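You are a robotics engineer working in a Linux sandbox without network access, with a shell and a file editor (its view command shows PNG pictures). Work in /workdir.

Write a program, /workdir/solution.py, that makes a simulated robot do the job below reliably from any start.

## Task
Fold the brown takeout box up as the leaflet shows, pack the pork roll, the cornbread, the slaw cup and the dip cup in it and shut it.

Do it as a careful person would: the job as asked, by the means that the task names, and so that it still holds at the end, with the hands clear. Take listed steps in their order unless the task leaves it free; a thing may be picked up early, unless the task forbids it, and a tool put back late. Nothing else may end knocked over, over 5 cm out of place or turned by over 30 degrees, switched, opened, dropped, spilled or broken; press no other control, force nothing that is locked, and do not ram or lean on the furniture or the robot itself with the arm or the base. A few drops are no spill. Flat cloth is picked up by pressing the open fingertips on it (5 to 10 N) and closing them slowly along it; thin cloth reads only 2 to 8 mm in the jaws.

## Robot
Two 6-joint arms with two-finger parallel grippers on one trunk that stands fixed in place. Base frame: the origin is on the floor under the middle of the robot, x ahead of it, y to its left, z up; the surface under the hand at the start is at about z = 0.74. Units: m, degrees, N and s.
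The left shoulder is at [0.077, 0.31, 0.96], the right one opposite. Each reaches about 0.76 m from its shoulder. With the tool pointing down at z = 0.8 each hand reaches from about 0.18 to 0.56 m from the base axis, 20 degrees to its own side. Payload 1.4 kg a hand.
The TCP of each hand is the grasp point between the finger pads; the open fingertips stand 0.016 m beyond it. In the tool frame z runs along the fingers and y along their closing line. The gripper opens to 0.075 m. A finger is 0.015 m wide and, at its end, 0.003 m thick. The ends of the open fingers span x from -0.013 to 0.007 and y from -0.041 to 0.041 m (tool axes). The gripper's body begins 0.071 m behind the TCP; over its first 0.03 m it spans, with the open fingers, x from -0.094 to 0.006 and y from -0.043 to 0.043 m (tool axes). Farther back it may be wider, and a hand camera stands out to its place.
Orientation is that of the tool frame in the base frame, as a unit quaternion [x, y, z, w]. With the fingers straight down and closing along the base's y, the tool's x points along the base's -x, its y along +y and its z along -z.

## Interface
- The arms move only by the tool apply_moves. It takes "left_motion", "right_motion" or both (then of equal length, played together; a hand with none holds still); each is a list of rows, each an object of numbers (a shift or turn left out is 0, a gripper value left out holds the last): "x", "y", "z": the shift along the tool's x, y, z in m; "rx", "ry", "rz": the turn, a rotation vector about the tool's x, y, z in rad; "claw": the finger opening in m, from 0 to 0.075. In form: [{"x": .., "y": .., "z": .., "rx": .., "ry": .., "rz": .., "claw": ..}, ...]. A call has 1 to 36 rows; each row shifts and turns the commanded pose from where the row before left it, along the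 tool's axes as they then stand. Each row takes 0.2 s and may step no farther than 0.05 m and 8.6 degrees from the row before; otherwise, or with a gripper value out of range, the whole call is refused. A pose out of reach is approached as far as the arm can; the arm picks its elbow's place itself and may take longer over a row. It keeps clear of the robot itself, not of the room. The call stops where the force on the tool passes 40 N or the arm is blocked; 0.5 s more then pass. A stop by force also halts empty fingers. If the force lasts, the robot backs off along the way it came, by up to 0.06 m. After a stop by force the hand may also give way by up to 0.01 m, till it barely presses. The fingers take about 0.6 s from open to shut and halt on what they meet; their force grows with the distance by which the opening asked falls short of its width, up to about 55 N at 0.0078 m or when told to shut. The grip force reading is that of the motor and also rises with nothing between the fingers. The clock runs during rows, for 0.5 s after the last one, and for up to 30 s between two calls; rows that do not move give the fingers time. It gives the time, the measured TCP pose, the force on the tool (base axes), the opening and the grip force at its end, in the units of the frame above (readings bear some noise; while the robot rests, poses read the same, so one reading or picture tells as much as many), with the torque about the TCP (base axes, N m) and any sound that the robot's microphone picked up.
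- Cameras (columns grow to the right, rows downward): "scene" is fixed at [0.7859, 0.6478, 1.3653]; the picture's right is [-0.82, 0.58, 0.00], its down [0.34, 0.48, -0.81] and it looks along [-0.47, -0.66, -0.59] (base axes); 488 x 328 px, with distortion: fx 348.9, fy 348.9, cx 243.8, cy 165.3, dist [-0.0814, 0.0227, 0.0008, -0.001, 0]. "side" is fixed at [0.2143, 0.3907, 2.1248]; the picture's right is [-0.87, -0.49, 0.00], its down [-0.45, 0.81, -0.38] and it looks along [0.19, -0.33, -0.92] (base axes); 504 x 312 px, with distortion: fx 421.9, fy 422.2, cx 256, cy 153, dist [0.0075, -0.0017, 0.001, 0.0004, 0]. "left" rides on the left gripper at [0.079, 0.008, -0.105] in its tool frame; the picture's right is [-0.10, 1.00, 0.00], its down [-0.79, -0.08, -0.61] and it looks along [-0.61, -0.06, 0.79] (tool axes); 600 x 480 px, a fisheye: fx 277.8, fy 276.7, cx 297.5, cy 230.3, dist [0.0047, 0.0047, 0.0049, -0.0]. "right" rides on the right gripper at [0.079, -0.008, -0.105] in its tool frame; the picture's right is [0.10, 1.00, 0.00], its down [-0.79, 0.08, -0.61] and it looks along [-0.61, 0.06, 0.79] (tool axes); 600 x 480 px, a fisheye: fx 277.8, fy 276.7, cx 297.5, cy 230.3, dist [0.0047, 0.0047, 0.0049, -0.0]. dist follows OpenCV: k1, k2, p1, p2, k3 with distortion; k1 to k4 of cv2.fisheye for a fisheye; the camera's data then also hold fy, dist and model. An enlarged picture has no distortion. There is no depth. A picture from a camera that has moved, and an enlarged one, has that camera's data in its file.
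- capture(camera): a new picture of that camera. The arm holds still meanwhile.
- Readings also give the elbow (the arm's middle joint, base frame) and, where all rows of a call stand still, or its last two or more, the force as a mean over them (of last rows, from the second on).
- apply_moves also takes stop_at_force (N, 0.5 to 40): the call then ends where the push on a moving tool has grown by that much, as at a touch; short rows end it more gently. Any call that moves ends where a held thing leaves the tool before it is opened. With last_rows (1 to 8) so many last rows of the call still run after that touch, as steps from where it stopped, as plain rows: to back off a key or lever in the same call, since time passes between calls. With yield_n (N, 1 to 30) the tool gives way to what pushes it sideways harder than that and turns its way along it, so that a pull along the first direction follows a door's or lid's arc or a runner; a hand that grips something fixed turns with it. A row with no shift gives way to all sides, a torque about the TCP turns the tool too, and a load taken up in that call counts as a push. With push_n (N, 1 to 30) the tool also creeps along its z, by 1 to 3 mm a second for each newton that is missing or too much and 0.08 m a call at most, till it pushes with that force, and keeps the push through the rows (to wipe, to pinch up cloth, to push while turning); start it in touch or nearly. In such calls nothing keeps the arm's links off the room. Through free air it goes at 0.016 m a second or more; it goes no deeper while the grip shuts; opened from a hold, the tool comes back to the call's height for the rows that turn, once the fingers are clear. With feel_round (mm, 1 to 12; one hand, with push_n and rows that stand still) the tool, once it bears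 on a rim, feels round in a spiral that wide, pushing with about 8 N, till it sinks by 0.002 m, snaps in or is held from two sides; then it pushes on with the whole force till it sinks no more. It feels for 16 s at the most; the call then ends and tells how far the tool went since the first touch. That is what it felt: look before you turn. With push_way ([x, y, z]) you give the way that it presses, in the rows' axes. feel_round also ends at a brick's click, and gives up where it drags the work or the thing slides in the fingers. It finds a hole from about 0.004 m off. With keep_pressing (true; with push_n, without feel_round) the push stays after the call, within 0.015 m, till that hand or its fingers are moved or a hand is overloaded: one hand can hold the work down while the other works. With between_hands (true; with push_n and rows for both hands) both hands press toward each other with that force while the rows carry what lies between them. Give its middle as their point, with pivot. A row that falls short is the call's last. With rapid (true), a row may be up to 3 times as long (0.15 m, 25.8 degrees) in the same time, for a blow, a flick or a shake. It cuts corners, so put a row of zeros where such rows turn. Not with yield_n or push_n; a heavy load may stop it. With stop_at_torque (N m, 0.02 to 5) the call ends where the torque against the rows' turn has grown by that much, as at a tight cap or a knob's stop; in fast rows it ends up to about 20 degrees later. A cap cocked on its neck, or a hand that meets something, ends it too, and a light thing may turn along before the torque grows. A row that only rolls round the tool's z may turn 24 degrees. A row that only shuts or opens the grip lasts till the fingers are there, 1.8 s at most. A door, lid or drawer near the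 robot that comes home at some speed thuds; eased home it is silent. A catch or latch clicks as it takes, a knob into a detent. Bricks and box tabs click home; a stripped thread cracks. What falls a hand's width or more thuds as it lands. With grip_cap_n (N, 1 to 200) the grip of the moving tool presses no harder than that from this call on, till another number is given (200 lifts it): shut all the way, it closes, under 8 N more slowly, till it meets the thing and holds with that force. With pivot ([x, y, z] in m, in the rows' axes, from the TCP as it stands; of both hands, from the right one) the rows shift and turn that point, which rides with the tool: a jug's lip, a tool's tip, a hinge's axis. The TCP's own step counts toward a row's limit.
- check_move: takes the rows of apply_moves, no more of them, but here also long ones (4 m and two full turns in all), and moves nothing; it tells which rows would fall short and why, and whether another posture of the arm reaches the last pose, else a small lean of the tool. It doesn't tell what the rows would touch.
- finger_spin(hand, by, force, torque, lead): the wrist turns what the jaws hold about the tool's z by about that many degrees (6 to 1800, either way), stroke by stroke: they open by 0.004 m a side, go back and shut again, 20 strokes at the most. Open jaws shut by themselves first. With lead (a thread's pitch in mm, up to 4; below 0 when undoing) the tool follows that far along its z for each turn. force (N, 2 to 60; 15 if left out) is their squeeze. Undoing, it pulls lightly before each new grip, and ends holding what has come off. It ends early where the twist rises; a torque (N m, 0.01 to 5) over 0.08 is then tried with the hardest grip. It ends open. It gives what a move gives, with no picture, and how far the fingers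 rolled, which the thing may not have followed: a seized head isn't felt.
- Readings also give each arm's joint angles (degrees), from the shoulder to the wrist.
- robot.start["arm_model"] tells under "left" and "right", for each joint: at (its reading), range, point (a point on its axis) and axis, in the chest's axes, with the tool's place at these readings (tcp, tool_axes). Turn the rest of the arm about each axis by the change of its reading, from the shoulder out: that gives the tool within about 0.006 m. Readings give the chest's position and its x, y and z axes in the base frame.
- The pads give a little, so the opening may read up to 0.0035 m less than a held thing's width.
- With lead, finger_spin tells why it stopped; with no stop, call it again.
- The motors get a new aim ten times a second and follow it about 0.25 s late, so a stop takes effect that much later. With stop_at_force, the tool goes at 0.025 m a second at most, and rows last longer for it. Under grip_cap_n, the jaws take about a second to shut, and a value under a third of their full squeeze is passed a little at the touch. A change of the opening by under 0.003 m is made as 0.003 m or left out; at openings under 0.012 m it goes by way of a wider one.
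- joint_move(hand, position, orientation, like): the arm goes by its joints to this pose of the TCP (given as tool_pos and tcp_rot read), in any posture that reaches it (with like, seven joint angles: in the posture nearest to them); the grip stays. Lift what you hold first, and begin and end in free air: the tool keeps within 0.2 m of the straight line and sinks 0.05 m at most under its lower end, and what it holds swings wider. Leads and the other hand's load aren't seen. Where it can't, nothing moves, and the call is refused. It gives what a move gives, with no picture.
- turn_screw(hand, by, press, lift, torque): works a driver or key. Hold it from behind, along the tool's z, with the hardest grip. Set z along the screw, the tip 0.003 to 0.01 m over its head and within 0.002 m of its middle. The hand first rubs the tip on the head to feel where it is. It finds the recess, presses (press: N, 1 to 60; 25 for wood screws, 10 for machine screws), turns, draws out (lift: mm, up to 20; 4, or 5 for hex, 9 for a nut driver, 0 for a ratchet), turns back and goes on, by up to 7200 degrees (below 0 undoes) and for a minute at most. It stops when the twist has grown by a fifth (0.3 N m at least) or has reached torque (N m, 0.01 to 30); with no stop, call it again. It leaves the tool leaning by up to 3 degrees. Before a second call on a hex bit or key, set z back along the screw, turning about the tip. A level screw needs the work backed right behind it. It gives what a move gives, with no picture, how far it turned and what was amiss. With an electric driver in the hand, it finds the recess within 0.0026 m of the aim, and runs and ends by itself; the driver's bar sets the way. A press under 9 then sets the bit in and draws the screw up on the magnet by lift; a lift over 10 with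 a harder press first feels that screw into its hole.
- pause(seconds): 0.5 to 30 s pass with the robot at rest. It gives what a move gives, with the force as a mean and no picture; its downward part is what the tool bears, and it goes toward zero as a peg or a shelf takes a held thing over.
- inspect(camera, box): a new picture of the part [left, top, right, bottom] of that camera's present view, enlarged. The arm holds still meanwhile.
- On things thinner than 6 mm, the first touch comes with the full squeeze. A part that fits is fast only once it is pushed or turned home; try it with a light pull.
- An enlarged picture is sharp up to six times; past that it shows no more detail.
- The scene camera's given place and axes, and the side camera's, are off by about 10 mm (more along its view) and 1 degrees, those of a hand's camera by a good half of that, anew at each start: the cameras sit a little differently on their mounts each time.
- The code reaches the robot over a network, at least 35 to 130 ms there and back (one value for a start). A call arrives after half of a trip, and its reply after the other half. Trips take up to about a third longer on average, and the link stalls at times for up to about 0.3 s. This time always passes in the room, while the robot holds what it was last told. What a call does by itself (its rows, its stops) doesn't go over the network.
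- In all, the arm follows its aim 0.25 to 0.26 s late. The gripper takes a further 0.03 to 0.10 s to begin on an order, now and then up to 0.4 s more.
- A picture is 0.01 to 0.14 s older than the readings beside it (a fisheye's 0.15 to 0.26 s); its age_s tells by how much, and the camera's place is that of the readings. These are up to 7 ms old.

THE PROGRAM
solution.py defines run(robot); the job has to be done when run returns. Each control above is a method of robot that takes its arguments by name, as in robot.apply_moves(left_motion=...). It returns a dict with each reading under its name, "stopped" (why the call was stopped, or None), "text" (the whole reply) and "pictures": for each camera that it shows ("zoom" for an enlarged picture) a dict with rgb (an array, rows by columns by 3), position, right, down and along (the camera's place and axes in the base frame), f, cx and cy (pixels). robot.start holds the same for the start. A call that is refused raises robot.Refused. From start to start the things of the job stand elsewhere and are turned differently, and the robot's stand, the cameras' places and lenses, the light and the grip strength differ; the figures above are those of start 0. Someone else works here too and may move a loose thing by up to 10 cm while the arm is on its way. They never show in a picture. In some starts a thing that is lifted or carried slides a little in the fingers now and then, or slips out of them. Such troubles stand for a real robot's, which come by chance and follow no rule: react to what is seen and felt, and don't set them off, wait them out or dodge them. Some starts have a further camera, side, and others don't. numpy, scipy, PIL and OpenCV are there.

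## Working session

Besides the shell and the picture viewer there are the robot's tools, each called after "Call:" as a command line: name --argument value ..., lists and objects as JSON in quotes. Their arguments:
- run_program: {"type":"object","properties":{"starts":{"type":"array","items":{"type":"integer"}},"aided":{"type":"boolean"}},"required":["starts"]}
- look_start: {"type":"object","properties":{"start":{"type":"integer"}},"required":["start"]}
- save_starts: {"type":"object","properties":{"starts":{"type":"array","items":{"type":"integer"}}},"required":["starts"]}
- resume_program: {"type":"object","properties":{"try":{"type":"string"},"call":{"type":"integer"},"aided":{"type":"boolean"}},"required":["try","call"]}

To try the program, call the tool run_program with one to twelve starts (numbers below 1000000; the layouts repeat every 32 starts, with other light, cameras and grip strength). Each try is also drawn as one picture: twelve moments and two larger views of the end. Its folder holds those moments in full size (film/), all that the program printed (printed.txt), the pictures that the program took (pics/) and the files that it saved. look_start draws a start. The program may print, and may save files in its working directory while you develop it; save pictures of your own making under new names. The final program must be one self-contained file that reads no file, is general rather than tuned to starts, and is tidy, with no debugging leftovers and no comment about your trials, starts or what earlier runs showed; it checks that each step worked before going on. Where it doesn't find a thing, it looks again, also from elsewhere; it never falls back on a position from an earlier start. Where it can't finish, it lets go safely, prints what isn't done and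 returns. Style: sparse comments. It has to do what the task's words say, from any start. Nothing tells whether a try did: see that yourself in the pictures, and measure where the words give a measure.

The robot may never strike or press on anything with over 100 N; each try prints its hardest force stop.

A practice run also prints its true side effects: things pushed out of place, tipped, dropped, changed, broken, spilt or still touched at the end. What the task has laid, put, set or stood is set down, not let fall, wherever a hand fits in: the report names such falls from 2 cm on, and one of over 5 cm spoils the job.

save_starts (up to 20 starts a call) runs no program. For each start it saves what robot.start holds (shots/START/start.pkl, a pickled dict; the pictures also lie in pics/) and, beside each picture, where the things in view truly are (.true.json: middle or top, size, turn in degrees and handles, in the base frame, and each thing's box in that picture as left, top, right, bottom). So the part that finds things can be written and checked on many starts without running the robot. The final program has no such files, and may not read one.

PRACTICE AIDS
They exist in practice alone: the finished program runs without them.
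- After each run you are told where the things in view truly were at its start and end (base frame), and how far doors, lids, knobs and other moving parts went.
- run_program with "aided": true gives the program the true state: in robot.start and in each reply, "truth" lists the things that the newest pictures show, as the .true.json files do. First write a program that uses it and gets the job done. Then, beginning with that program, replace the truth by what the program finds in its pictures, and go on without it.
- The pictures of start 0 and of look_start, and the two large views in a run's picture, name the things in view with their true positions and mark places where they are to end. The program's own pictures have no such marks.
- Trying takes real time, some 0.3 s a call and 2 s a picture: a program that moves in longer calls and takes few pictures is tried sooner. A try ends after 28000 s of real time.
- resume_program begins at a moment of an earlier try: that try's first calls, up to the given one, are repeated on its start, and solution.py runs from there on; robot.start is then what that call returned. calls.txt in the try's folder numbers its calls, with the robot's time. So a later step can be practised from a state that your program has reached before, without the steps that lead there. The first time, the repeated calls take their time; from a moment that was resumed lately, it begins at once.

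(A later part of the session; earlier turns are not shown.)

```bash
cd /workdir; cat src/c_see.py src/d_arm.py
```

```text
def project(lens, Q):
    x, y, z, d = Q[..., 0], Q[..., 1], Q[..., 2], lens.get('dist')
    if lens.get('model') == 'fisheye':
        r = np.hypot(x, y)
        angle = np.arctan2(r, z)
        a2 = angle * angle
        scale = angle * (1 + a2 * (d[0] + a2 * (d[1] + a2 * (d[2] + a2 * d[3])))) / np.maximum(r, 1e-9)
        u, v = x * scale, y * scale
    else:
        z = np.maximum(z, 1e-4)
        u, v = x / z, y / z
        if d is not None:
            r2 = np.minimum(u * u + v * v, 2)
            k = 1 + r2 * (d[0] + r2 * (d[1] + r2 * d[4]))
            u, v = u * k + 2 * d[2] * u * v + d[3] * (r2 + 2 * u * u), v * k + d[2] * (r2 + 2 * v * v) + 2 * d[3] * u * v
    return np.stack([lens['cx'] + lens['f'] * u, lens['cy'] + lens.get('fy', lens['f']) * v], -1)


def sights(lens, uv):
    """Near enough, the lines of sight of these pixels in the camera's axes."""
    xy = (uv - [lens['cx'], lens['cy']]) / lens['f']
    r = norm(xy)[..., None] + 1e-9
    if lens.get('model') == 'fisheye':
        angle = r / (1 + lens['dist'][0] * r * r)
        return np.concatenate([xy * np.sin(angle) / r, np.cos(angle)], -1)
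    return unit(np.concatenate([xy, 1 + lens.get('dist', [0])[0] * r * r], -1))


def told_pose(picture):
    U, _, V = np.linalg.svd(np.array([picture['right'], picture['down'], picture['along']], float).T)
    return np.array(picture['position'], float), U @ V


def sample(image, uv):
    flat = np.float32(uv).reshape(-1, 2)
    rows = np.resize(flat, (len(flat) // 1024 + 1, 1024, 2))
    values = cv2.remap(image, rows, None, cv2.INTER_LINEAR, borderValue=(np.nan,) * 4)
    return values.reshape(-1, *image.shape[2:])[:len(flat)].reshape(uv.shape[:-1] + image.shape[2:])


def ramp(x, low, high):
    return np.clip((x - low) / (high - low), 0, 1)


def pierce(eye, rays, slab):
    """How far along each ray the slab is met; infinite where it isn't."""
    middle, R, half = slab
    start, way = (eye - middle) @ R, rays @ R + 1e-9
    near, far = (-start / way - np.abs(half / way)).max(-1), (-start / way + np.abs(half / way)).min(-1)
    return np.where((far > near) & (near > 0), near, np.inf)


def balance(picture):
    """Gains that make grey things grey."""
    rgb = cv2.blur(np.float32(picture['rgb']), (5, 5))[::5, ::5].reshape(-1, 3)
    cast = np.log(rgb[(rgb.min(1) > 25) & (rgb.max(1) < 240)])
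    cast -= cast.mean(1, keepdims=True)
    usual = np.median(cast, 0)
    for _ in range(3):
        usual = np.median(cast[norm(cast - usual) < 0.1], 0)
    return np.float32(np.exp(-usual))


class Shot:
    """A picture with its camera's place, how unsure that is, and what the robot hides in it."""

    def __init__(self, picture, pose, doubt, gains, balls, slabs):
        self.lens, (self.eye, self.R), self.doubt = picture, pose, np.repeat(doubt, 3)
        self.rgb = cv2.GaussianBlur(np.float32(picture['rgb']), (0, 0), 0.8) * gains
        height, width = self.rgb.shape[:2]
        grid = np.stack(np.meshgrid(np.arange(2, width + 3, 6), np.arange(2, height + 3, 6)), -1)
        self.rays = np.float32(sights(picture, grid) @ self.R.T)
        offsets = np.float32(balls[0] - self.eye)
        spread = (balls[1] + 0.001 + 0.012 * norm(offsets)) / norm(offsets)
        hidden = (self.rays @ unit(offsets).T > np.sqrt(np.maximum(1 - spread ** 2, 0)) + (spread > 0.7)).any(-1)
        if picture.get('model') == 'fisheye':
            hidden |= norm(grid - [picture['cx'], picture['cy']]) > 1.05 * picture['f']
        self.hidden, self.maps = hidden | self.covered(slabs), {}
        self.args = picture.get('call'), pose, doubt, gains, balls  #D

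    def covered(self, slabs):
        return np.any([np.isfinite(pierce(self.eye, self.rays, slab)) for slab in slabs], 0)

    def without(self, slabs=()):
        """A copy in which these slabs count as hidden, too."""
        shot = copy.copy(self)
        shot.hidden, shot.maps = self.hidden | self.covered(slabs), {}
        return shot

    def uv(self, P):
        return project(self.lens, (P - self.eye.astype(P.dtype)) @ self.R.astype(P.dtype))

    def read(self, tint, P):
        """The value of one of the TINTS, or the greatest of several, at these points; not a number where they aren't seen."""
        if isinstance(tint, tuple):
            return np.max([self.read(one, P) for one in tint], 0)
        if tint not in self.maps:
            veil = self.hidden.repeat(6, 0).repeat(6, 1)[:self.rgb.shape[0], :self.rgb.shape[1]]
            self.maps[tint] = np.float32(np.where(veil, np.nan, TINTS[tint](*cv2.split(self.rgb))))
        return sample(self.maps[tint], self.uv(P))


def card(r, g, b):
    return ramp((r - b) / (r + g + b + 30), 0.05, 0.12)


TINTS = {
    'card': card,
    'warmth': lambda r, g, b: (r - b) / 40,
    'paper': lambda r, g, b: ramp(b / np.percentile(g[::8, ::8], 25).clip(45, 95), 1.15, 1.7) * (1 - card(r, g, b)),
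    'light': lambda r, g, b: np.log(r + g + b + 30),
    'red': lambda r, g, b: ramp((r - 2 * g + b) / (r + g + b + 30), 0.06, 0.14),
    'yellow': lambda r, g, b: ramp((g - b) / (r + g + b + 30), 0.1, 0.135) * (r > g),
    'green': lambda r, g, b: np.maximum(ramp(np.minimum(g - b, 3 * (g - r)) / (r + g + b + 30), 0.02, 0.07), 0.6 * ramp(np.minimum(g, g + b - r + 40), 225, 240)),
}
SHARP = {'card': 'warmth'}


def locate(thing, shots, spread, gaps, count=2000, screens=()):
    """Moves the thing to where its marks fit the pictures best, within the spread; tells how well they fit and how many are seen."""
    poses = thing.pose + RANDOM.uniform(-1, 1, (count, 3)) * spread
    poses[0], spread = thing.pose, vec(*spread) * 2.5 / count ** (1 / 3)
    for gap in gaps:
        score, seen = 0, 1e-9
        turns, places = np.float32(rz(-poses[:, 2])), np.float32(poses * [1, 1, 0] + UP * thing.floor)[:, None]
        for shot in shots:
            for tint, P, weight in thing.marks(shot.eye, gap):
                for slab in screens:
                    P = P[pierce(shot.eye, P - shot.eye, slab) > 1]
                values = shot.read(tint, np.float32(thing.b(P)) @ turns + places)
                score, seen = score + weight * np.nansum(2 * values - 1, 1), seen + abs(weight) * np.isfinite(values).sum(1)
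        best = np.argsort(-score)[:30]
        thing.set(*poses[best[0]])
        poses = poses[best[(RANDOM.uniform(size=400) ** 2 * 30).astype(int)]] + RANDOM.normal(size=(400, 3)) * spread
        poses[0], spread = thing.pose, spread / 2
    return score[best[0]] / seen[best[0]], seen[best[0]]


def find_edges(shot, tint, P, N, reach):
    """How far out from each point the tint falls off, and the size of a pixel there."""
    pixel = 0.001 / norm(shot.uv(P + N * 0.001) - shot.uv(P)).clip(0.05)
    half = int(np.clip(reach / np.median(pixel) / 0.7, 3, 22))
    step = np.maximum(reach / half, 0.5 * pixel)
    marks = np.arange(-half - 2, half + 3)
    profile = shot.read(SHARP.get(tint, tint), P[:, None] + N[:, None] * (step[:, None] * marks)[..., None])
    fall = np.nan_to_num(profile[:, :-4] + profile[:, 1:-3] - profile[:, 3:-1] - profile[:, 4:]) / 2
    k, rows = np.argmax(fall * (1 - 0.3 * np.abs(marks[2:-2]) / half), 1), np.arange(len(P))
    a, b, c = (fall[rows, np.clip(k + i, 0, 2 * half)] for i in (-1, 0, 1))
    offset = (k - half + np.clip(0.5 * (a - c) / np.minimum(a - 2 * b + c, -1e-6), -0.5, 0.5)) * step
    beyond = shot.read(tint, P + N * (offset + 3 * step)[:, None])
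    return np.where((b > 0.2) & (k > 0) & (k < 2 * half) & (beyond < 0.6), offset, np.nan), pixel


def refine(thing, shots, reaches, free=(0.03, 0.03, 8), hinges=None):
    """Fits the thing's pose, the named hinges and the cameras' places to the outlines; tells how many points agree in each picture."""
    hinges = hinges or {}
    own = 3 + len(hinges)
    sigma = np.concatenate([free, list(hinges.values())] + [shot.doubt for shot in shots]) + 1e-7
    done = np.zeros(len(sigma))
    for reach in reaches:
        rows, offsets, pixels, counts = [], [], [], []
        for k, shot in enumerate(shots):
            P, N, owner = thing.contour(shot.eye)
            offset, pixel = find_edges(shot, thing.tint, P, N, reach + 0.5 * shot.doubt[0])
            P, N, owner, pixel, offset = (a[np.isfinite(offset)] for a in (P, N, owner, pixel, offset))
            J = np.zeros((len(P), len(sigma)))
            J[:, :2], J[:, 2] = N[:, :2], np.radians(np.cross(P - thing.c, N)[:, 2])
            for i, name in enumerate(hinges):
                O, M = thing.hinge(name)
                J[:, 3 + i] = -np.radians(np.cross(P - O, N) @ M[:, 1]) * CARRIES[owner, NAMES.index(name)]
            J[:, own + 6 * k:own + 6 * k + 6] = -np.c_[N, np.cross(P - shot.eye, N)]
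            rows.append(J * sigma)
            offsets.append(offset)
            pixels.append(pixel)
            counts.append(np.full(len(P), k))
        J, offset, pixel = (np.concatenate(a) for a in (rows, offsets, pixels))
        noise, error = np.hypot(0.6 * pixel, 0.0005), offset
        for share in (1, 0.5, 0.25, 0.15, 0.15):
            scale = np.maximum(reach * share, noise)
            weight = 1 / (1 + (error / scale / 1.5) ** 2) ** 2 / scale ** 2
            x = np.linalg.solve(J.T @ (J * weight[:, None]) + np.eye(len(sigma)), J.T @ (weight * offset) - done)
            error = offset - J @ x
        done, x = done + x, x * sigma
        thing.set(*(thing.pose + x[:3]))
        for name, turn in zip(hinges, x[3:]):
            thing.angles[name] += turn
        for shot, change in zip(shots, x[own:].reshape(-1, 6)):
            shot.eye, shot.R = shot.eye + change[:3], expm(change[3:]) @ shot.R
    return np.bincount(np.concatenate(counts)[np.abs(error) < 2 * noise], minlength=len(shots))


def outline_share(box, shots):
    """How well card lies just inside the box's outline and none just outside, and how much of the outline is seen."""
    steps = []
    for shot in shots:
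        P, N, _ = box.contour(shot.eye)
        steps.append(shot.read('card', P - N * 0.003) - shot.read('card', P + N * 0.003))
    steps = np.concatenate(steps)
    return np.nansum(steps) / (np.isfinite(steps).sum() + 1), np.isfinite(steps).sum()


def evidence(box, name, picked, shots):
    """How well the picked edges, which that hinge carries, show in the pictures."""
    total, (O, M) = 0.0, box.hinge(name)
    for shot in shots:
        P, N, hidden, backed = box.edges(shot.eye, picked)
        inside, outside = (shot.read('card', P + N * gap) for gap in (-0.002, 0.002))
        light = shot.read('light', P[:, None] + N[:, None] * np.arange(-0.002, 0.0021, 0.001)[:, None])
        step = ramp(np.abs(light[:, 2:] - light[:, :-2]).max(1), 0.04, 0.2)
        value = np.where(backed, 0.7 * step + inside - 1.3, inside - outside - 0.5)
        total += np.nansum(value * ~hidden * ramp(norm(np.cross(P - O, M[:, 1])), 0.005, 0.035))
    return total


def scan(box, name, shots, expected, low, high, unknown):
    """The angle of the hinge that shows best, leaning a little toward the expected one."""
    picked = CARRIES[OWNER, NAMES.index(name)] & ~CARRIES[OWNER][:, [NAMES.index(n) for n in unknown]].any(1)
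    angles = np.arange(low, high + 1, 1.0 if name in ('back', 'lid') else 2.0)
    scores = np.array([evidence(box.bent({name: angle}), name, picked, shots) for angle in angles])
    scan.last = angles, scores  #D
    return angles[np.argmax(scores + 1.5 * np.exp(-((angles - expected) / 10) ** 2))]


def find_fingertip(shot, guess, up):
    """The pixel of a dark finger's apex, if it stands before card."""
    k, r, up = 4, 26, unit(up)
    side = vec(-up[1], up[0])
    a, b = np.meshgrid(*[np.arange(-r * k, r * k + 1) / k] * 2)
    uv = guess + a[..., None] * side - b[..., None] * up
    red, brown = sample(np.float32(shot.lens['rgb'][..., 0]), uv), sample(card(*cv2.split(shot.rgb)), uv)
    low, high = np.percentile(red, (2, 60))
    count, labels, stats, _ = cv2.connectedComponentsWithStats(np.uint8(red < (low + high) / 2))
    if not high > low + 50 or count < 2:
        return None
    largest = 1 + np.argmax(stats[1:, 4])
    finger, top = labels == largest, stats[largest, 1]
    x = np.nonzero(finger[top:top + 3 * k])[1].mean()
    if not (5 * k < top < (2 * r - 10) * k and 7 * k < x < (2 * r - 7) * k and finger[-1].any() and finger[top + 8 * k].sum() < 19 * k):
        return None
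    window = np.s_[top - 4 * k:top + 8 * k, int(x) - 7 * k:int(x) + 7 * k]
    around = cv2.dilate(np.uint8(finger), np.ones((4 * k + 1, 4 * k + 1)))[window] == 0
    return guess + (x / k - r) * side - (top / k - r) * up if brown[window][around].min() > 0.5 else None


def find_blank(shots):
    """The flat blank, with the cameras' places fitted to it; None if it isn't seen."""
    rough = Box(0.45, 0, 0)
    locate(rough, shots, (0.3, 0.5, 180), (0.04, 0.035, 0.025), 9000)
    tries = []
    for box in (rough, Box(*rough.w(0, 0.15, 0)[:2], rough.yaw + 180)):
        copies = [copy.copy(shot) for shot in shots]
        locate(box, copies, (0.06, 0.06, 10), (0.025, 0.02, 0.015), 600)
        tries.append((refine(box, copies, (0.04, 0.025, 0.015, 0.008, 0.004, 0.002)).sum(), box, copies))
    (worse, *_), (count, box, copies) = sorted(tries, key=lambda t: t[0])
    shots[:] = copies
    log('   blank', count, worse)  #D
    return box if count > 100 and count > 1.2 * worse else None


def find_leaflet(shots):
    for _ in range(3):
        leaflet = Leaflet(0.6, 0, 0)
        fit, seen = locate(leaflet, shots, (0.4, 0.7, 180), (0.04, 0.03, 0.02, 0.012, 0.008), 15000)
        if fit > 0.45 and seen > 40:
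            return leaflet
    return None


def find_food(name, shots, near, spread, screens, floor=TABLE):
    """The food, if it is seen within the spread round that place."""
    kind = Food(name, 0, 0, 0)
    steps = np.arange(-spread, spread, 0.004)
    P = np.float32(np.stack(np.meshgrid(near[0] + steps, near[1] + steps, floor + kind.size[2] - 0.003), -1)[:, :, 0])
    values = np.float32([shot.read(kind.tint, P) for shot in shots])
    tint = np.nansum(values, 0) / np.float32(np.isfinite(values).sum(0) + 0.5)
    spots = cv2.GaussianBlur(tint, (0, 0), 1.7 if kind.long else 3) - cv2.GaussianBlur(tint, (0, 0), 8)
    peaks = np.nonzero((spots >= cv2.dilate(spots, np.ones((11, 11)))) & (spots > max(0.08, 0.5 * spots.max())))
    turn, best = 0 if kind.round else kind.turns()[1] / 2, (0.45, None)
    for place in P[peaks][np.argsort(-spots[peaks])[:4]]:
        food = Food(name, *place[:2], 0, floor)
        locate(food, shots, (0.012, 0.012, turn), (0.008,), 500, screens)
        fit, seen = locate(food, shots, (0.006, 0.006, turn / 3), (0.007, 0.005), 300, screens)
        food.fit = fit, seen  #D
        if fit > best[0] and seen > 25:
            best = fit, food
    if best[1]:
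        locate(best[1], shots, (0.003, 0.003, turn / 10), (0.003, 0.002, 0.0015), 300, screens)
    return best[1]


def find_table(shots, box):
    """The table's edges are the straight steps from dark to light round the blank."""
    def steps(azimuths, reach):
        out, along = hor(azimuths)[:, None, None], hor(azimuths + 90)[:, None, None]
        P = np.float32(box.c + out * reach[..., None, None] + along * np.arange(-0.6, 0.61, 0.04)[:, None])
        total = 0
        for shot, dark in zip(shots, darks):
            below = np.float32(((shot.eye - P) * out).sum(-1) > 0)[..., None] * np.float32(UP * 0.02)
            light = shot.read('light', P - below)
            total = total + np.nansum(np.clip((light[:, 2:] - light[:, :-2]) / 0.3, -1, 1) * (light[:, :-2] < dark + 0.6), -1)
        return total.max(1), np.take_along_axis(reach + 0 * azimuths[:, None], total.argmax(1)[:, None] + 1, 1)[:, 0]

    P, N, _ = box.contour(box.c + 100 * UP)
    darks = [np.nanmedian(np.r_[shot.read('light', P + N * 0.015), 5.4]) for shot in shots]
    yaws = box.yaw - 44 + np.arange(0, 360, 2.0)
    strength, reach = (a.reshape(4, -1) for a in steps(yaws, np.arange(0.06, 0.8, 0.012)[None]))
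    k = np.argmax(strength.sum(0))
    turns, seen = yaws[k] + np.arange(-2, 2.1, 0.25), strength[:, k] > 8
    fine = np.array([steps(turns + 90 * side, reach[side, k] + np.arange(-0.03, 0.031, 0.003)[None]) for side in range(4)])
    i = np.argmax(seen @ fine[:, 0])
    table = Table(turns[i] if seen.any() else box.yaw, np.where(seen, fine[:, 1, i], -np.inf))
    table.reaches += table.outs @ box.c
    log('   table', strength[:, k].round(), table.yaw, table.reaches * 1000)  #D
    return table


def fit_box(box, shots, turned, spread):
    """Fits the box's pose and hinges to the pictures; tells whether they agree with it."""
    trial, shots = box.bent({}), [copy.copy(shot) for shot in shots]
    if spread:
        locate(trial, shots, (spread, spread, 250 * spread), (0.025, 0.015, 0.008) if spread > 0.05 else (0.012, 0.008), int(30000 * spread))
        refine(trial, shots, (0.012, 0.006))
    for k, name in enumerate(turned):
        trial.angles[name] = scan(trial, name, shots, trial.angles[name], 0, 130, [n for n in turned[k + 1:] if name in lineage(n)])
    refine(trial, shots, (0.008, 0.004, 0.002), hinges={name: 4 for name in NAMES if trial.angles[name] and name != 'inner'})
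    share, seen = outline_share(trial, shots)
    log('   fit %.2f' % share, seen)  #D
    if share < 0.5 or seen < 60:
        return False
    box.set(*trial.pose)
    box.angles.update(trial.angles)
    return True


# Joint offsets, the shoulder's shift and turn, the camera's shift and turn, the fingertip's shift, and the joints' sag.
CAL_SIGMA = np.r_[1, 1.5, 2, 4, 3, 3, [0.012] * 3, [0.008] * 3, 0.008, 0.008, 0.012, [0.02] * 3, 0.002, 0.001, 0.002, 1.5, 1.5, 3, 3]
FRICTION = vec(0.28, 0.62, 0.46, 0.35, 0.35, 0.43)
SHORTFALL = re.compile(r'(left|right) hand out of reach.*?\(row (\d+):.*?short by ([\d.]+) m')
SOUNDS = re.compile(r'heard: (.*)')


class Arm:
    """Poses are the fingertip's place and the tool's axes: raw as read, cmd as commanded, goal as truly wanted."""

    def __init__(self, robot, name):
        self.robot, self.name, self.other = robot, name, None
        self.cal, self.bias, self.going = np.zeros(len(CAL_SIGMA)), np.zeros(6), np.zeros(6)
        self.shift = self.burden = ZERO
        self.read(robot.start)
        self.cmd = self.goal = self.raw
        self.claw, self.adrift, self.watched, self.clicks = self.width, False, None, 0
        p, R = told_pose(robot.start['pictures'][name])
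        self.mount = self.raw[1].T @ (p - self.raw[0]), self.raw[1].T @ R

    def read(self, reply):
        if self.name + '_tool_pos' in reply:
            R = Rot.from_quat(reply[self.name + '_tcp_rot']).as_matrix()
            self.raw = np.array(reply[self.name + '_tool_pos']) + R @ TIP, R
            self.width, self.squeeze = reply[self.name + '_gripper_width'], reply[self.name + '_finger_force']
            self.reply = reply

    def offsets(self, q, cal):
        """How far the joints truly stand from their readings."""
        pts, R = links(self.name, q)
        mass, out = pts[4] - R @ vec(0.04, 0, 0.13), hor(q[..., 0])
        levers = [((mass - p) * way).sum(-1) for p, way in zip(pts, (out, out, out, np.cross(UP, out)))]
        return cal[:6] + np.stack([0 * levers[0], *levers, 0 * levers[0]], -1) * np.r_[0, cal[21:25], 0] / 0.3

    def mounted(self, points, cal):
        s = shoulder(self.name)
        return (points - s) @ expm(cal[9:12]).T + s + cal[6:9] + self.shift

    def pose(self, q, cal=None):
        cal = self.cal if cal is None else cal
        p, R = fk(self.name, q + self.offsets(q, cal))
        return self.mounted(p + R @ cal[18:21], cal), expm(cal[9:12]) @ R

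    def body(self, q, width=0.0, shape=body):
        centres, radii = shape(self.name, q + self.offsets(q, self.cal), width)
        return np.float32(self.mounted(centres, self.cal)), radii

    def solve(self, tip, R):
        """Joint readings that put the fingertip there, and the degrees left to the nearest limit."""
        cal, B, s = self.cal, expm(self.cal[9:12]), shoulder(self.name)
        q, reach = ik(self.name, (tip - cal[6:9] - self.shift - s) @ B + s - B.T @ R @ cal[18:21], B.T @ R)
        q = q - self.offsets(q - cal[:6], cal)
        return q, np.minimum(slack(q), reach * 600)

    def joints(self, tip, R):
        return self.solve(tip, R)[0]

    def lens(self, cal):
        p, R = self.mount
        return p + R @ cal[12:15] - cal[18:21], R @ expm(cal[15:18])

    def camera(self, q, cal=None):
        cal = self.cal if cal is None else cal
        (p, R), (eye, axes) = self.pose(q, cal), self.lens(cal)
        return p + R @ eye, R @ axes

    def tip_pixel(self, picture, y, cal, back=0.0):
        eye, axes = self.lens(cal)
        return project(picture, (vec(0.0055, y, -back) - eye) @ axes)

    @property
    def q(self):
        return ik(self.name, *self.raw)[0]

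    @property
    def pos(self):
        return self.pose(self.q)[0]

    def target(self, tip, R, force=ZERO, torque=ZERO, going=0):
        """What to command so that the soft joints get there and push with this force."""
        q = self.joints(tip, R)
        twist = jacobian(self.name, q).T @ np.r_[force + self.burden, torque]
        return fk(self.name, q + self.bias + going * FRICTION + np.degrees(twist / GAINS))

    def bearable(self, tip, R, force):
        """The share of this force under which the tool still counts as following."""
        return min(1.0, 0.085 / max(norm(self.target(tip, R, force)[0] - self.target(tip, R)[0]), 1e-6))

    def targets(self, way):
        q, found = self.joints(*self.goal), []
        for point in way:
            q, before = self.joints(point.tip, point.R), q
            self.going = np.clip(self.going + wrap(q - before) / 0.25, -1, 1)
            found.append(self.target(*point[:4], self.going))
        self.goal = way[-1][:2]
        return [self.cmd] + found

    def path(self, way, **options):
        play({self: way}, **options)

    def go(self, tip, R=None, **options):
        self.path([Point(tip, self.goal[1] if R is None else R)], **options)

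    def grip(self, claw, cap):
        self.path([Point(*self.goal, claw=claw, rows=2)], grip_cap_n=cap)

    def check(self, within):
        if norm(self.pos - self.goal[0]) > within:
            raise Failed(f'something is in the way of the {self.name} hand')

    def settle(self, times=2):
        for _ in range(times):
            p, R = self.pose(self.q)
            if norm(self.goal[0] - p) < 0.0015 and norm(logm(self.goal[1] @ R.T)) < 0.015:
                break
            error = wrap(self.joints(*self.goal) - self.q)
            back = (error * self.going < 0) & (np.abs(error) > 0.1)
            self.bias = np.clip(self.bias + 0.9 * error * ~back, -2, 2)
            self.going = np.where(back, np.sign(error), self.going)
            self.go(*self.goal)

    def take_stock(self):
        self.goal = self.pose(self.q)

    def resync(self):
        """In free air, makes the commanded pose known again after a call that ended early."""
        p, R = self.cmd = self.raw
        try:
            self.read(self.robot.joint_move(hand=self.name, position=list(p - R @ TIP), orientation=list(Rot.from_matrix(R).as_quat()),
                                            like=list(self.reply[self.name + '_joint angles'])))
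            self.adrift = False
        except self.robot.Refused:
            pass
        self.take_stock()


Point = namedtuple('Point', 'tip R force torque claw rows', defaults=(ZERO, ZERO, None, 1))


def blend(a, b, share):
    return a[0] + (b[0] - a[0]) * share, a[1] @ expm(logm(a[1].T @ b[1]) * share)


def row(a, b):
    return np.r_[a[1].T @ (b[0] - a[0] - (b[1] - a[1]) @ TIP), logm(a[1].T @ b[1])]


def apart(a, b):
    return norm(row(a, b) * [1, 1, 1, 0.12, 0.12, 0.12])


def send(poses, claws, options):
    """Commands the poses row by row; tells why that was stopped, if it was."""
    arms = list(poses)
    for first in range(0, len(claws[arms[0]]), 36):
        rows = range(first, min(first + 36, len(claws[arms[0]])))
        motions = {arm.name + '_motion': [dict(zip(('x', 'y', 'z', 'rx', 'ry', 'rz'), row(*poses[arm][i:i + 2]).tolist()), **claws[arm][i]) for i in rows]
                   for arm in arms}
        reply = arms[0].robot.apply_moves(**motions, **options)
        short = {name: (first + int(number), float(by)) for name, number, by in SHORTFALL.findall(reply['text'])}
        last = min([number for number, _ in short.values()] + [rows.stop])
        arms[0].clicks += ''.join(SOUNDS.findall(reply['text'])[:1]).count('click')
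        for arm in arms[0], arms[0].other:
            arm.read(reply)
        for arm in arms:
            a, b = poses[arm][last - 1:last + 1]
            arm.cmd, arm.watched = arm.raw if reply['stopped'] else b, None
            if arm.name in short and not reply['stopped']:
                arm.cmd = blend(a, b, max(0, 1 - short[arm.name][1] / (norm(b[0] - a[0]) + 1e-6)))
            arm.adrift |= bool(reply['stopped']) or arm.name in short
        if reply['stopped'] or short:
            return reply['stopped']
    return None


def play(ways, step=0.03, turn=7.5, slips=3, **options):
    """Takes one or both hands through their points at the same moments. It goes on so many times after card has slipped from the fingers."""
    arms = list(ways)
    targets = {arm: arm.targets(ways[arm]) for arm in arms}
    poses, claws = {arm: [arm.cmd] for arm in arms}, {arm: [] for arm in arms}
    for k in range(len(ways[arms[0]])):
        legs = [row(*targets[arm][k:k + 2]) for arm in arms]
        count = int(max(max(norm(leg[:3]) / step + 1, np.degrees(norm(leg[3:])) / turn + 1, ways[arm][k].rows) for leg, arm in zip(legs, arms)))
        for arm in arms:
            claw = ways[arm][k].claw
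            arm.claw = arm.claw if claw is None else float(claw)
            poses[arm] += [blend(*targets[arm][k:k + 2], (i + 1) / count) for i in range(count)]
            claws[arm] += [{} if claw is None else {'claw': arm.claw}] + [{}] * (count - 1)
    stopped = send(poses, claws, options)
    if stopped and slips and 'left the tool' in stopped:
        k = np.argmin([apart(arms[0].pose(arms[0].q), point) for point in ways[arms[0]]])
        play({arm: way[k:] for arm, way in ways.items()}, step, turn, slips - 1, **options)
    elif stopped or max(apart(arm.cmd, poses[arm][-1]) for arm in arms) > 0.025:
        raise Failed(f'the {arms[0].name} arm was held up ({stopped or "out of reach"})')


def calibrate(arms, box, views, tips, pictures):
    """Fits each arm's errors, and the blank's pose, to the cameras' places over the blank and to the fingertips' pixels."""
    start, count = box.pose, len(CAL_SIGMA)

    def residuals(x):
        box.set(*(start + x[:3] * [0.02, 0.02, 3]))
        out = [x]
        for i, arm in enumerate(arms):
            cal, tip = x[3 + i * count:3 + (i + 1) * count] * CAL_SIGMA, -arm.mount[0] @ arm.mount[1]
            q, eyes, axes = (np.array(part) for part in zip(*views[arm]))
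            p, R = arm.camera(q, cal)
            out += [(p + R @ tip - box.w(eyes + axes @ tip)).ravel() / 0.0008, logm(R @ np.swapaxes(box.R @ axes, 1, 2)).ravel() / 0.004]
            out += [(arm.tip_pixel(pictures[arm.name], y, cal) - uv) / 0.3 for y, *uv in tips[arm]]
        return np.concatenate(out)

    x = least_squares(residuals, np.zeros(3 + count * len(arms)), max_nfev=6).x
    x = least_squares(residuals, x, loss='soft_l1', f_scale=2, max_nfev=10).x
    for i, arm in enumerate(arms):
        arm.cal = x[3 + i * count:3 + (i + 1) * count] * CAL_SIGMA
    return np.median(np.abs(residuals(x)[len(x):]))
```

```bash
cd /workdir; sed -n 1,380p src/e_plan.py
```

```text
Option = namedtuple('Option', 'merit arm sweep R entry balls')
Pair = namedtuple('Pair', 'merit option spot grip')
Plan = namedtuple('Plan', 'merit arm how')
NO_PLAN = Plan(-np.inf, None, None)
CHAIN = 'front', 'top', 'inner'
FRONT_EARS, BACK_EARS = ('far front ear', 'near front ear'), ('far back ear', 'near back ear')


def postures(name, tip, tilts=(0, 10, 20, 30, 40, 50), step=20):
    """Tool axes all round, as seen from the shoulder."""
    az = azimuth(tip - shoulder(name))
    grid = np.array([(a, t, r) for t in tilts for a in np.arange(-180, 180, 360 / max(1, round(t * 0.6))) for r in range(-180, 180, step)], float)
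    return rz(az + grid[:, 0]) @ ry(-grid[:, 1]) @ rz(grid[:, 2] - grid[:, 0]) @ np.diag([-1.0, 1, -1])


def room(arm, q, box, things, touched=(), width=0.0):
    """Least distance from the arm to the table, the trunk, the things and the card that it isn't to touch."""
    C, r = arm.body(q, width)
    fingers, rest = (C[..., :FINGERS, :], r[:FINGERS]), (C[..., FINGERS:, :], r[FINGERS:])
    return np.min([slab_gap(*fingers, box.slabs(touched) + things), slab_gap(*rest, box.slabs() + things + TRUNK),
                   (C[..., 32:, 2] - r[32:]).min(-1) - TABLE - CARD], 0)


def guarded(arm, q, width=0.0):
    """Room to the trunk as the robot's own guard reckons it from the asked angles."""
    return slab_gap(*coarse(*body(arm.name, q, width)), TRUNK) - 0.006


def cloud(arm, q, asked, width=0.0):
    """All the room that the arm takes at these joint angles, as one set of balls."""
    parts = [coarse(*arm.body(np.reshape(q, (-1, 6)), width)), coarse(*body(arm.name, np.reshape(asked, (-1, 6)), width))]
    centres = np.concatenate([part[0] for part in parts])
    return centres.reshape(-1, 3), np.tile(parts[0][1], len(centres))


def merit(lee, gap):
    return np.minimum(np.minimum(lee / 14, gap / 0.012), 1)


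def rate(arm, moments, things):
    """Merit of each posture along moments of (tips, axes, force, box, panels that may be touched, opening)."""
    lee, angles = 99, []
    for tips, Rs, force, *_ in moments:
        q, left = arm.solve(tips, Rs)
        angles.append((q, loaded(arm.name, q, force)))
        lee = np.minimum(lee, np.minimum(left, slack(angles[-1][1]) + 3))
    gap = np.where(lee > 5, 1.0, -1.0)
    for (q, asked), (*_, box, touched, width) in zip(angles, moments):
        ok = gap > 0.002
        if ok.any():
            gap[ok] = np.min([gap[ok], room(arm, q[ok], box, things, touched, width), guarded(arm, asked[ok], width)], 0)
    return merit(lee, gap)


def route(arm, q0, q1, box, things, other, width):
    """Joint angles along a free way from q0 to q1."""
    def margin(q):
        return np.min([room(arm, q, box, things, (), width) / 0.025, guarded(arm, q, width) / 0.015, slack(q) / 5,
                       ball_gap(*coarse(*body(arm.name, q, width)), *other) / 0.04, (arm.pose(q)[0][..., 2] - TABLE) / 0.03], 0)

    def along(corners, n):
        f = (np.arange(1, n + 1) / n)[:, None]
        legs = corners[..., :-1, None, :] * (1 - f) + corners[..., 1:, None, :] * f
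        return legs.reshape(*corners.shape[:-2], -1, 6)

    def cost(corners):
        return np.abs(np.diff(corners, axis=-2) * [1.6, 1.6, 1.2, 1, 1, 1]).max(-1).sum(-1)

    need = min(1.0, 0.85 * margin(np.array([q0, q1])).min())
    best = -np.inf, None
    for spread in (0, 8, 16, 30):
        n = 120 if spread else 1
        shift = RANDOM.normal(size=(n, 1, 6)) * [0.7, 0.7, 0.7, 1.5, 1.5, 2] + [0, -0.8, 0, 0.8, 0, 0]
        vias = q0 + (q1 - q0) * np.sort(RANDOM.uniform(size=(n, 2, 1)), 1) + spread * (shift + 0.4 * RANDOM.normal(size=(n, 2, 6)))
        ways = np.concatenate([np.tile(q0, (n, 1, 1)), vias, np.tile(q1, (n, 1, 1))], 1)
        ways = ways[np.argsort(cost(ways))]
        rough = margin(along(ways, 3)).min(-1)
        for i in np.argsort(-np.minimum(rough, need), kind='stable')[:8]:
            m = margin(along(ways[i], 14)).min()
            if m > best[0]:
                best = m, ways[i]
            if m >= need:
                return along(ways[i], 14)
    if best[0] < min(0.4, need - 0.2):
        raise Failed(f'no free way for the {arm.name} arm')
    return along(best[1], 14)


def thin(arm, way):
    """Poses along the way, one row apart."""
    tips, Rs = fk(arm.name, way)
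    turn = np.degrees(np.arccos(np.clip((np.einsum('nij,nij->n', Rs[1:], Rs[:-1]) - 1) / 2, -1, 1)))
    done = np.r_[0, np.cumsum(np.maximum(norm(np.diff(tips, axis=0)) / 0.04, turn / 7.5) + 1e-9)]
    marks = np.linspace(0, done[-1], int(done[-1]) + 2)[1:]
    return list(zip(*arm.pose(np.stack([np.interp(marks, done, j) for j in way.T], 1))))


def finger_edges():
    depth = np.arange(0, 60, 2.0)
    half = np.interp(depth, (0, 28, 68), (2, 6.5, 23.5))
    return np.array([(x, s * h, -d) for d, h in zip(depth, half) for x in (6, -7 - 0.93 * d) for s in (1, -1)]) / 1000


EDGES = finger_edges()


def standoff(slab, P, away, Rs, edges=EDGES):
    """How far from P the shut fingers must stand to just touch the slab."""
    middle, R, half = slab
    Q = np.moveaxis((P[..., None, :] - middle + edges @ np.swapaxes(Rs, -1, -2)) @ R, -1, 0)
    v = away @ R + 1e-9
    ends = [(-q / k - abs(h / k), -q / k + abs(h / k)) for q, k, h in zip(Q, v, half)]
    enter, leave = np.max([e[0] for e in ends], 0), np.min([e[1] for e in ends], 0)
    return np.where(leave > enter, leave, -0.03).max(-1)


class Touch:
    """One moment of a push on a panel's outer face, with a thrust toward its hinge."""

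    def __init__(self, box, name, radius, along, force, thrust=0.0, width=0.0, lead=0.0):
        self.box, self.name, self.radius, self.width, self.thrust, self.lead = box, name, radius, width, thrust, lead
        O, M = box.hinge(name)
        self.P = O + M @ vec(radius, along, 0)
        self.away = unit(vec(*-M[:2, 2], max(-M[2, 2], 0)))
        self.force = M @ vec(-thrust, 0, force)
        self.turn = expm(unit(np.cross(UP, self.away)) * np.radians(lead))

    def level(self, Rs):
        return self.P + UP * np.maximum(0, TABLE + 0.0015 + lowest(Rs) - self.P[2])[..., None]

    def tips(self, Rs):
        P = self.level(Rs)
        return P + self.away * standoff(self.box.slab(self.name), P, self.away, Rs)[..., None]

    def flaw(self, Rs, tips):
        """Loss of merit where the fingers bear too near the hinge or far above their tips."""
        further, P = self.box.bent({self.name: self.box.angles[self.name] + 12}), self.level(Rs)
        d = (tips - P) @ self.away
        if self.lead:
            return 15 * (d - standoff(self.box.slab(self.name), P, self.away, Rs, EDGES[:20])) + 6 * np.abs(d)
        lever = (d - standoff(further.slab(self.name), P, self.away, Rs)) / np.radians(12)
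        return 6 * np.abs(d) + (0 if self.thrust else np.maximum(0, 1 - lever / self.radius / 0.7))


class Sweep:
    """Shut fingers carry a panel through its touches."""

    def __init__(self, touches, touched=()):
        self.touches, self.touched = touches, touched or (touches[0].name,)

    def postures(self, hand, middle):
        return postures(hand, middle, (0, 10, 20, 30, 40))

    def options(self, arm, things, count):
        """The best unlike postures, each with the place to come from and the balls that the arm sweeps."""
        first, middle = self.touches[0], self.touches[len(self.touches) // 2].P
        Rs = self.postures(arm.name, middle)
        Rs = Rs[arm.solve(middle, self.touches[len(self.touches) // 2].turn @ Rs)[1] > 3]
        if not len(Rs):
            return []
        axes = [t.turn @ Rs for t in self.touches]
        tips = [t.tips(R) for t, R in zip(self.touches, axes)]
        entry = tips[0] + first.away * 0.012 - axes[0][..., 2] * 0.045
        moments = [(entry, axes[0], ZERO, first.box, (), first.width), (tips[0] + first.away * 0.012, axes[0], ZERO, first.box, self.touched, first.width)]
        moments += [(tip, R, t.force, t.box, self.touched, t.width) for tip, R, t in zip(tips, axes, self.touches)]
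        flaws = [t.flaw(R, tip) for tip, R, t in zip(tips, axes, self.touches)]
        score = rate(arm, moments, things) - np.max(flaws[1:], 0) - 0.1 * (1 + axes[0][:, 2, 2])
        out = []
        for i in np.argsort(-score):
            if score[i] < 0.2 or len(out) == count:
                break
            if all(np.trace(Rs[i].T @ o.R) < 2.8 for o in out):
                picks = [moments[k] for k in (0, 2, len(moments) // 2, -3, -1)]
                qs = [arm.joints(m[0][i], m[1][i]) for m in picks]
                out.append(Option(score[i], arm, self, Rs[i], entry[i], cloud(arm, qs[1::2], [loaded(arm.name, q, m[2]) for q, m in zip(qs, picks)])))
        return out


def choices(arm, sweeps, things, count):
    return sorted((option for sweep in sweeps for option in sweep.options(arm, things, count)), key=lambda o: -o.merit)


class Straddle(Touch):
    """A touch by the inner one of the open fingers, with the other outside the front wall."""

    def outward(self, Rs):
        return Rs[..., 1] * np.sign(Rs[..., 1] @ -self.box.R[:, 1])[..., None] * self.width / 2

    def tips(self, Rs):
        return super().tips(Rs) + self.outward(Rs)

    def flaw(self, Rs, tips):
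        return 0 * tips[:, 0]


class Saddle(Straddle):
    """The fingers astride the upright front wall, the inner tip that far inside it and below its top."""

    def __init__(self, box, along, inside, below, width, load):
        slope = np.degrees(np.arctan2(below + 0.005, inside - 0.005))
        super().__init__(box.bent({'front': 90, 'top': 80, 'inner': min(100, 10 + slope)}), 'inner', 0.03, along, 0, 0, width)
        O, M = self.box.hinge('front')
        self.P, self.force = O + M @ vec(span('front') - below, along, inside), -UP * load

    def tips(self, Rs):
        return self.P + UP * lowest(Rs)[..., None] + self.outward(Rs)


class Rollover(Sweep):
    """One finger carries the front wall up and the inner wall over; the other closes on the wall from outside."""

    def __init__(self, box, along):
        now = [box.angles[n] for n in CHAIN]
        overlap = span('top') * sind(min(sum(now), 55))
        touches = []
        for front in [0] + [a for a in (8, 22, 38, 55, 72, 90) if a > now[0]]:
            state = np.maximum((front, 27, 4), now) if front else now
            radius = span('inner') - overlap / sind(min(sum(state), 55))
            touches.append(Straddle(box.bent(dict(zip(CHAIN, state))), 'inner', radius, along, 1.5 * (front > 0), 0.8, 0, 35))
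        again = (((55, 22, 2), 32, 0, 0, 30), ((45, 22, 2), 20, 0, 0, 30), ((62, 24, 3), 20, 0, 1, 25), ((78, 26, 4), 21, 30, 2, 15), ((90, 35, 6), 23, 52, 3.5, 5))
        for state, radius, width, force, lead in again:
            touches.append(Straddle(box.bent(dict(zip(CHAIN, state))), 'inner', radius / 1000, along, force, 0, width / 1000, lead))
        if now[1] + now[2] > 100:
            touches = []
        sinking = ((27, -19, 52, 3), (32, -5, 46, 6), (32, 8, 38, 9), (30, 22, 35, 9), (29, 35, 34, 8))
        touches += [Saddle(box, along, inside / 1000, below / 1000, width / 1000, load) for inside, below, width, load in sinking]
        self.clamp = Saddle(box, along, 0.0085, 0.035, 0.01, 0)
        super().__init__(touches, CHAIN + FRONT_EARS)

    def postures(self, hand, middle):
        yaw, roll, pitch = combos((-8, 0, 8, 172, 180, 188), (-8, 0, 8), np.arange(-40, 41, 8.0))
        return self.touches[0].box.R @ rx(roll) @ ry(pitch) @ rz(yaw) @ frame(-UP, vec(1, 0, 0))


class Grip:
    """One moment at which the fingers hold a panel by its faces and turn with it."""

    def __init__(self, box, name, spot, start, swivel):
        O, M = box.hinge(name)
        turn = M @ start.hinge(name)[1].T
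        self.box, self.name, self.force, self.width = box, name, ZERO, 0.03 if box is start else 0.012
        self.P, self.away, self.turn = O + M @ spot, M[:, 0], expm(-swivel * (logm(turn) @ M[:, 2]) * M[:, 2]) @ turn

    def tips(self, Rs):
        return self.P + 0 * Rs[..., 0]

    def flaw(self, Rs, tips):
        return 0 * tips[:, 0]


class Haul(Sweep):
    def __init__(self, boxes, name, spot, touched, swivel):
        super().__init__([Grip(box, name, spot, boxes[0], swivel) for box in boxes], touched)
        self.spot = spot

    def postures(self, hand, middle):
        pitch, flip = combos(np.arange(-63, 64, 7.0), (1, -1))
        first = self.touches[0]
        return first.box.hinge(first.name)[1] @ rz(pitch) @ frame(vec(-1, 0, 0), np.multiply.outer(flip, vec(0, 1, 0)))


def pin_options(arm, spots, boxes, things, load, pull):
    """Poses in which shut fingers can hold the card down: merit, tips, axes and balls."""
    Rs = [postures(arm.name, spot, step=30) for spot in spots]
    tips = np.concatenate([spot + UP * lowest(R)[:, None] for spot, R in zip(spots, Rs)])
    Rs = np.concatenate(Rs)
    force = pull - UP * load
    score = rate(arm, [(tips - Rs[..., 2] * 0.04, Rs, ZERO, boxes[0], (), 0)] + [(tips, Rs, force, b, (), 0) for b in boxes], things)
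    tips, Rs, score = tips[score > 0.3], Rs[score > 0.3], score[score > 0.3]
    q = arm.joints(tips, Rs)
    asked = loaded(arm.name, q, force)
    lag = norm(fk(arm.name, asked)[0] - fk(arm.name, q)[0])
    score = score - 2 * lag - 20 * np.maximum(0, lag - 0.08)
    keep = np.argsort(-score)[:900]
    centres, radii = coarse(*body(arm.name, np.stack([q, asked], 1)[keep]))
    return score[keep], tips[keep], Rs[keep], centres, radii


def crowding(gap):
    return np.minimum(0, gap / 0.045 - 1) * 1.2


def plan_pair(arms, sweeps, spots, load, things):
    """Plans, the best first, for one hand to sweep while the other holds the card down."""
    plans, best = [], -1
    touches = sweeps[0].touches
    boxes = [touches[k].box for k in (0, len(touches) // 2, -1)]
    pull = capped(-max((t.force * [1, 1, 0] for t in touches), key=norm), 0.45 * load)
    for arm in arms:
        options = [o for o in choices(arm, sweeps, things, 12)[:16] if o.merit > best] if best < 0.7 and spots else []
        if not options:
            continue
        held, tips, Rs, centres, radii = pin_options(arm.other, spots, boxes, things, load, pull)
        for option in options if len(held) else []:
            twist = np.max([np.abs(np.cross(t.P - tips, t.force)[:, 2]) for t in option.sweep.touches], 0)
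            total = np.minimum(held, option.merit) + 0.2 * (held + option.merit - 2) - 0.6 * twist
            if total.max() < best - 0.1:
                continue
            bound = total + crowding(ball_gap(*bulk(centres[:, 1], radii), *bulk(*option.balls)))
            order, top = np.argsort(-bound), None
            for part in np.split(order[:240], range(20, min(240, len(order)), 20)):
                if top and bound[part[0]] < max(top.merit + 0.02, best - 0.1):
                    break
                both = total[part] + crowding(ball_gap(centres[part], radii, *option.balls).min(-1))
                k = np.argmax(both)
                if not top or both[k] > top.merit:
                    top = Pair(both[k], option, tips[part[k]], Rs[part[k]])
            plans.append(top)
            best = max(best, top.merit)
    return sorted(plans, key=lambda p: -p.merit)


class Bite:
    """One finger stands inside the crease while the other takes the panel from outside and rolls it up about the first."""

    def __init__(self, box, name, along, pitch, flip, top):
        O, self.M = box.bent({name: 0}).hinge(name)
        self.box, self.name, self.top, self.length = box, name, top, span(name)
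        self.behind = 0.009 if name == 'top' else 0.011
        self.foot = O + self.M @ vec(-self.behind, 0, CARD / 2) + np.multiply.outer(along, self.M[:, 1])
        self.stance = rx(pitch) @ frame(-UP, np.multiply.outer(flip, vec(0, 1, 0)))
        self.corner = np.where(pitch * flip < 0, 0.005, -0.006) * np.minimum(1, np.abs(pitch) / 5)

    def point(self, roll, width, lift=0.0, down=0.0, inward=0.0, share=0.0, twist=0.0, **more):
        R = self.M @ ry(-roll) @ self.stance
        across = self.M @ ry(-roll) @ vec(width / 2 + 0.001, 0, 0)
        corner = R[..., 0] * self.corner[..., None]
        force = self.M @ vec(-inward, 0, -down)
        torque = np.cross(corner + across * (2 * share - 1), force) - self.M[:, 1] * twist
        return Point(self.foot + UP * lift + across - corner, R, force, torque, **more)

    def slip(self, arm, roll):
        """How far the inner finger stands from its place."""
        return (arm.pos - self.point(roll, arm.width).tip) * [1, 1, 0]

    def width(self, roll, angle):
        return self.behind * cosd(roll) + self.length * max(0, cosd(angle - roll)) + CARD / 2

    def moments(self):
        box, name, angle = self.box, self.name, self.box.angles[self.name]
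        poses = [(-2, WIDE, 0.02 + self.length * sind(angle), 0), (-2, WIDE, 0, 12), (0, self.width(0, 90), 0, 12),
                 (self.top / 2, 0.06, 0, 12), (self.top, WIDE, 0, 10), (self.top, self.width(self.top, 130), 0, 12)]
        return [(*self.point(*pose)[:3], box, [name] + [n for n in PANELS if PANELS[n][0] == name], pose[1]) for pose in poses]


def plan_bite(arms, box, name, things):
    along, pitch, flip = combos(vec(-1, 0, 1) * (0.04 if name in ('near', 'far') else 0.02), np.arange(-40, 41, 8.0), (1, -1))
    best = NO_PLAN
    for arm in arms:
        for top in (40, 34, 28):
            score = rate(arm, Bite(box, name, along, pitch, flip, top).moments(), things) - np.abs(pitch) / 150 - np.abs(along) + top / 50 - 0.8
            i = np.argmax(score)
            if score[i] > best.merit:
                best = Plan(score[i], arm, Bite(box, name, along[i], pitch[i], flip[i], top))
    return best


def between(box, goal, share):
    return Box(*(box.c + (goal.c - box.c) * share)[:2], box.yaw + wrap(goal.yaw - box.yaw) * share, box.angles)


def plan_drag(arms, box, goal, table, things, load):
    """The hand, and the spot and axes in the box's frame, with which the open fingers can drag the card to the goal."""
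    yaw, pitch = combos(np.arange(0, 360, 15.0), np.arange(-40, 41, 10.0))
    stances = rz(yaw) @ ry(pitch) @ frame(-UP, vec(1, 0, 0))
    spots = [vec(0, y, CARD) for y in (0, 0.05, 0.12, 0.2) if min(table.inside(b.w(0, y, 0)) for b in (box, goal)) > 0.05]
    best = NO_PLAN
    for arm in arms:
        for spot in spots:
            force = unit(goal.w(spot) - box.w(spot)) * load * 0.55 - UP * load
            moments = []
            for share, lift, f in ((0, 0.05, ZERO), (0, 0, force), (0.5, 0, force), (1, 0, force), (1, 0.05, ZERO)):
                b = between(box, goal, share)
                moments.append((b.w(spot) + UP * (lift + lowest(b.R @ stances))[:, None], b.R @ stances, f, b, (), WIDE))
            score = rate(arm, moments, things) - np.abs(pitch) / 200 - norm(spot[:2] - vec(0, 0.05))
            i = np.argmax(score)
            if score[i] > best.merit:
                best = Plan(score[i], arm, (spot, stances[i]))
```

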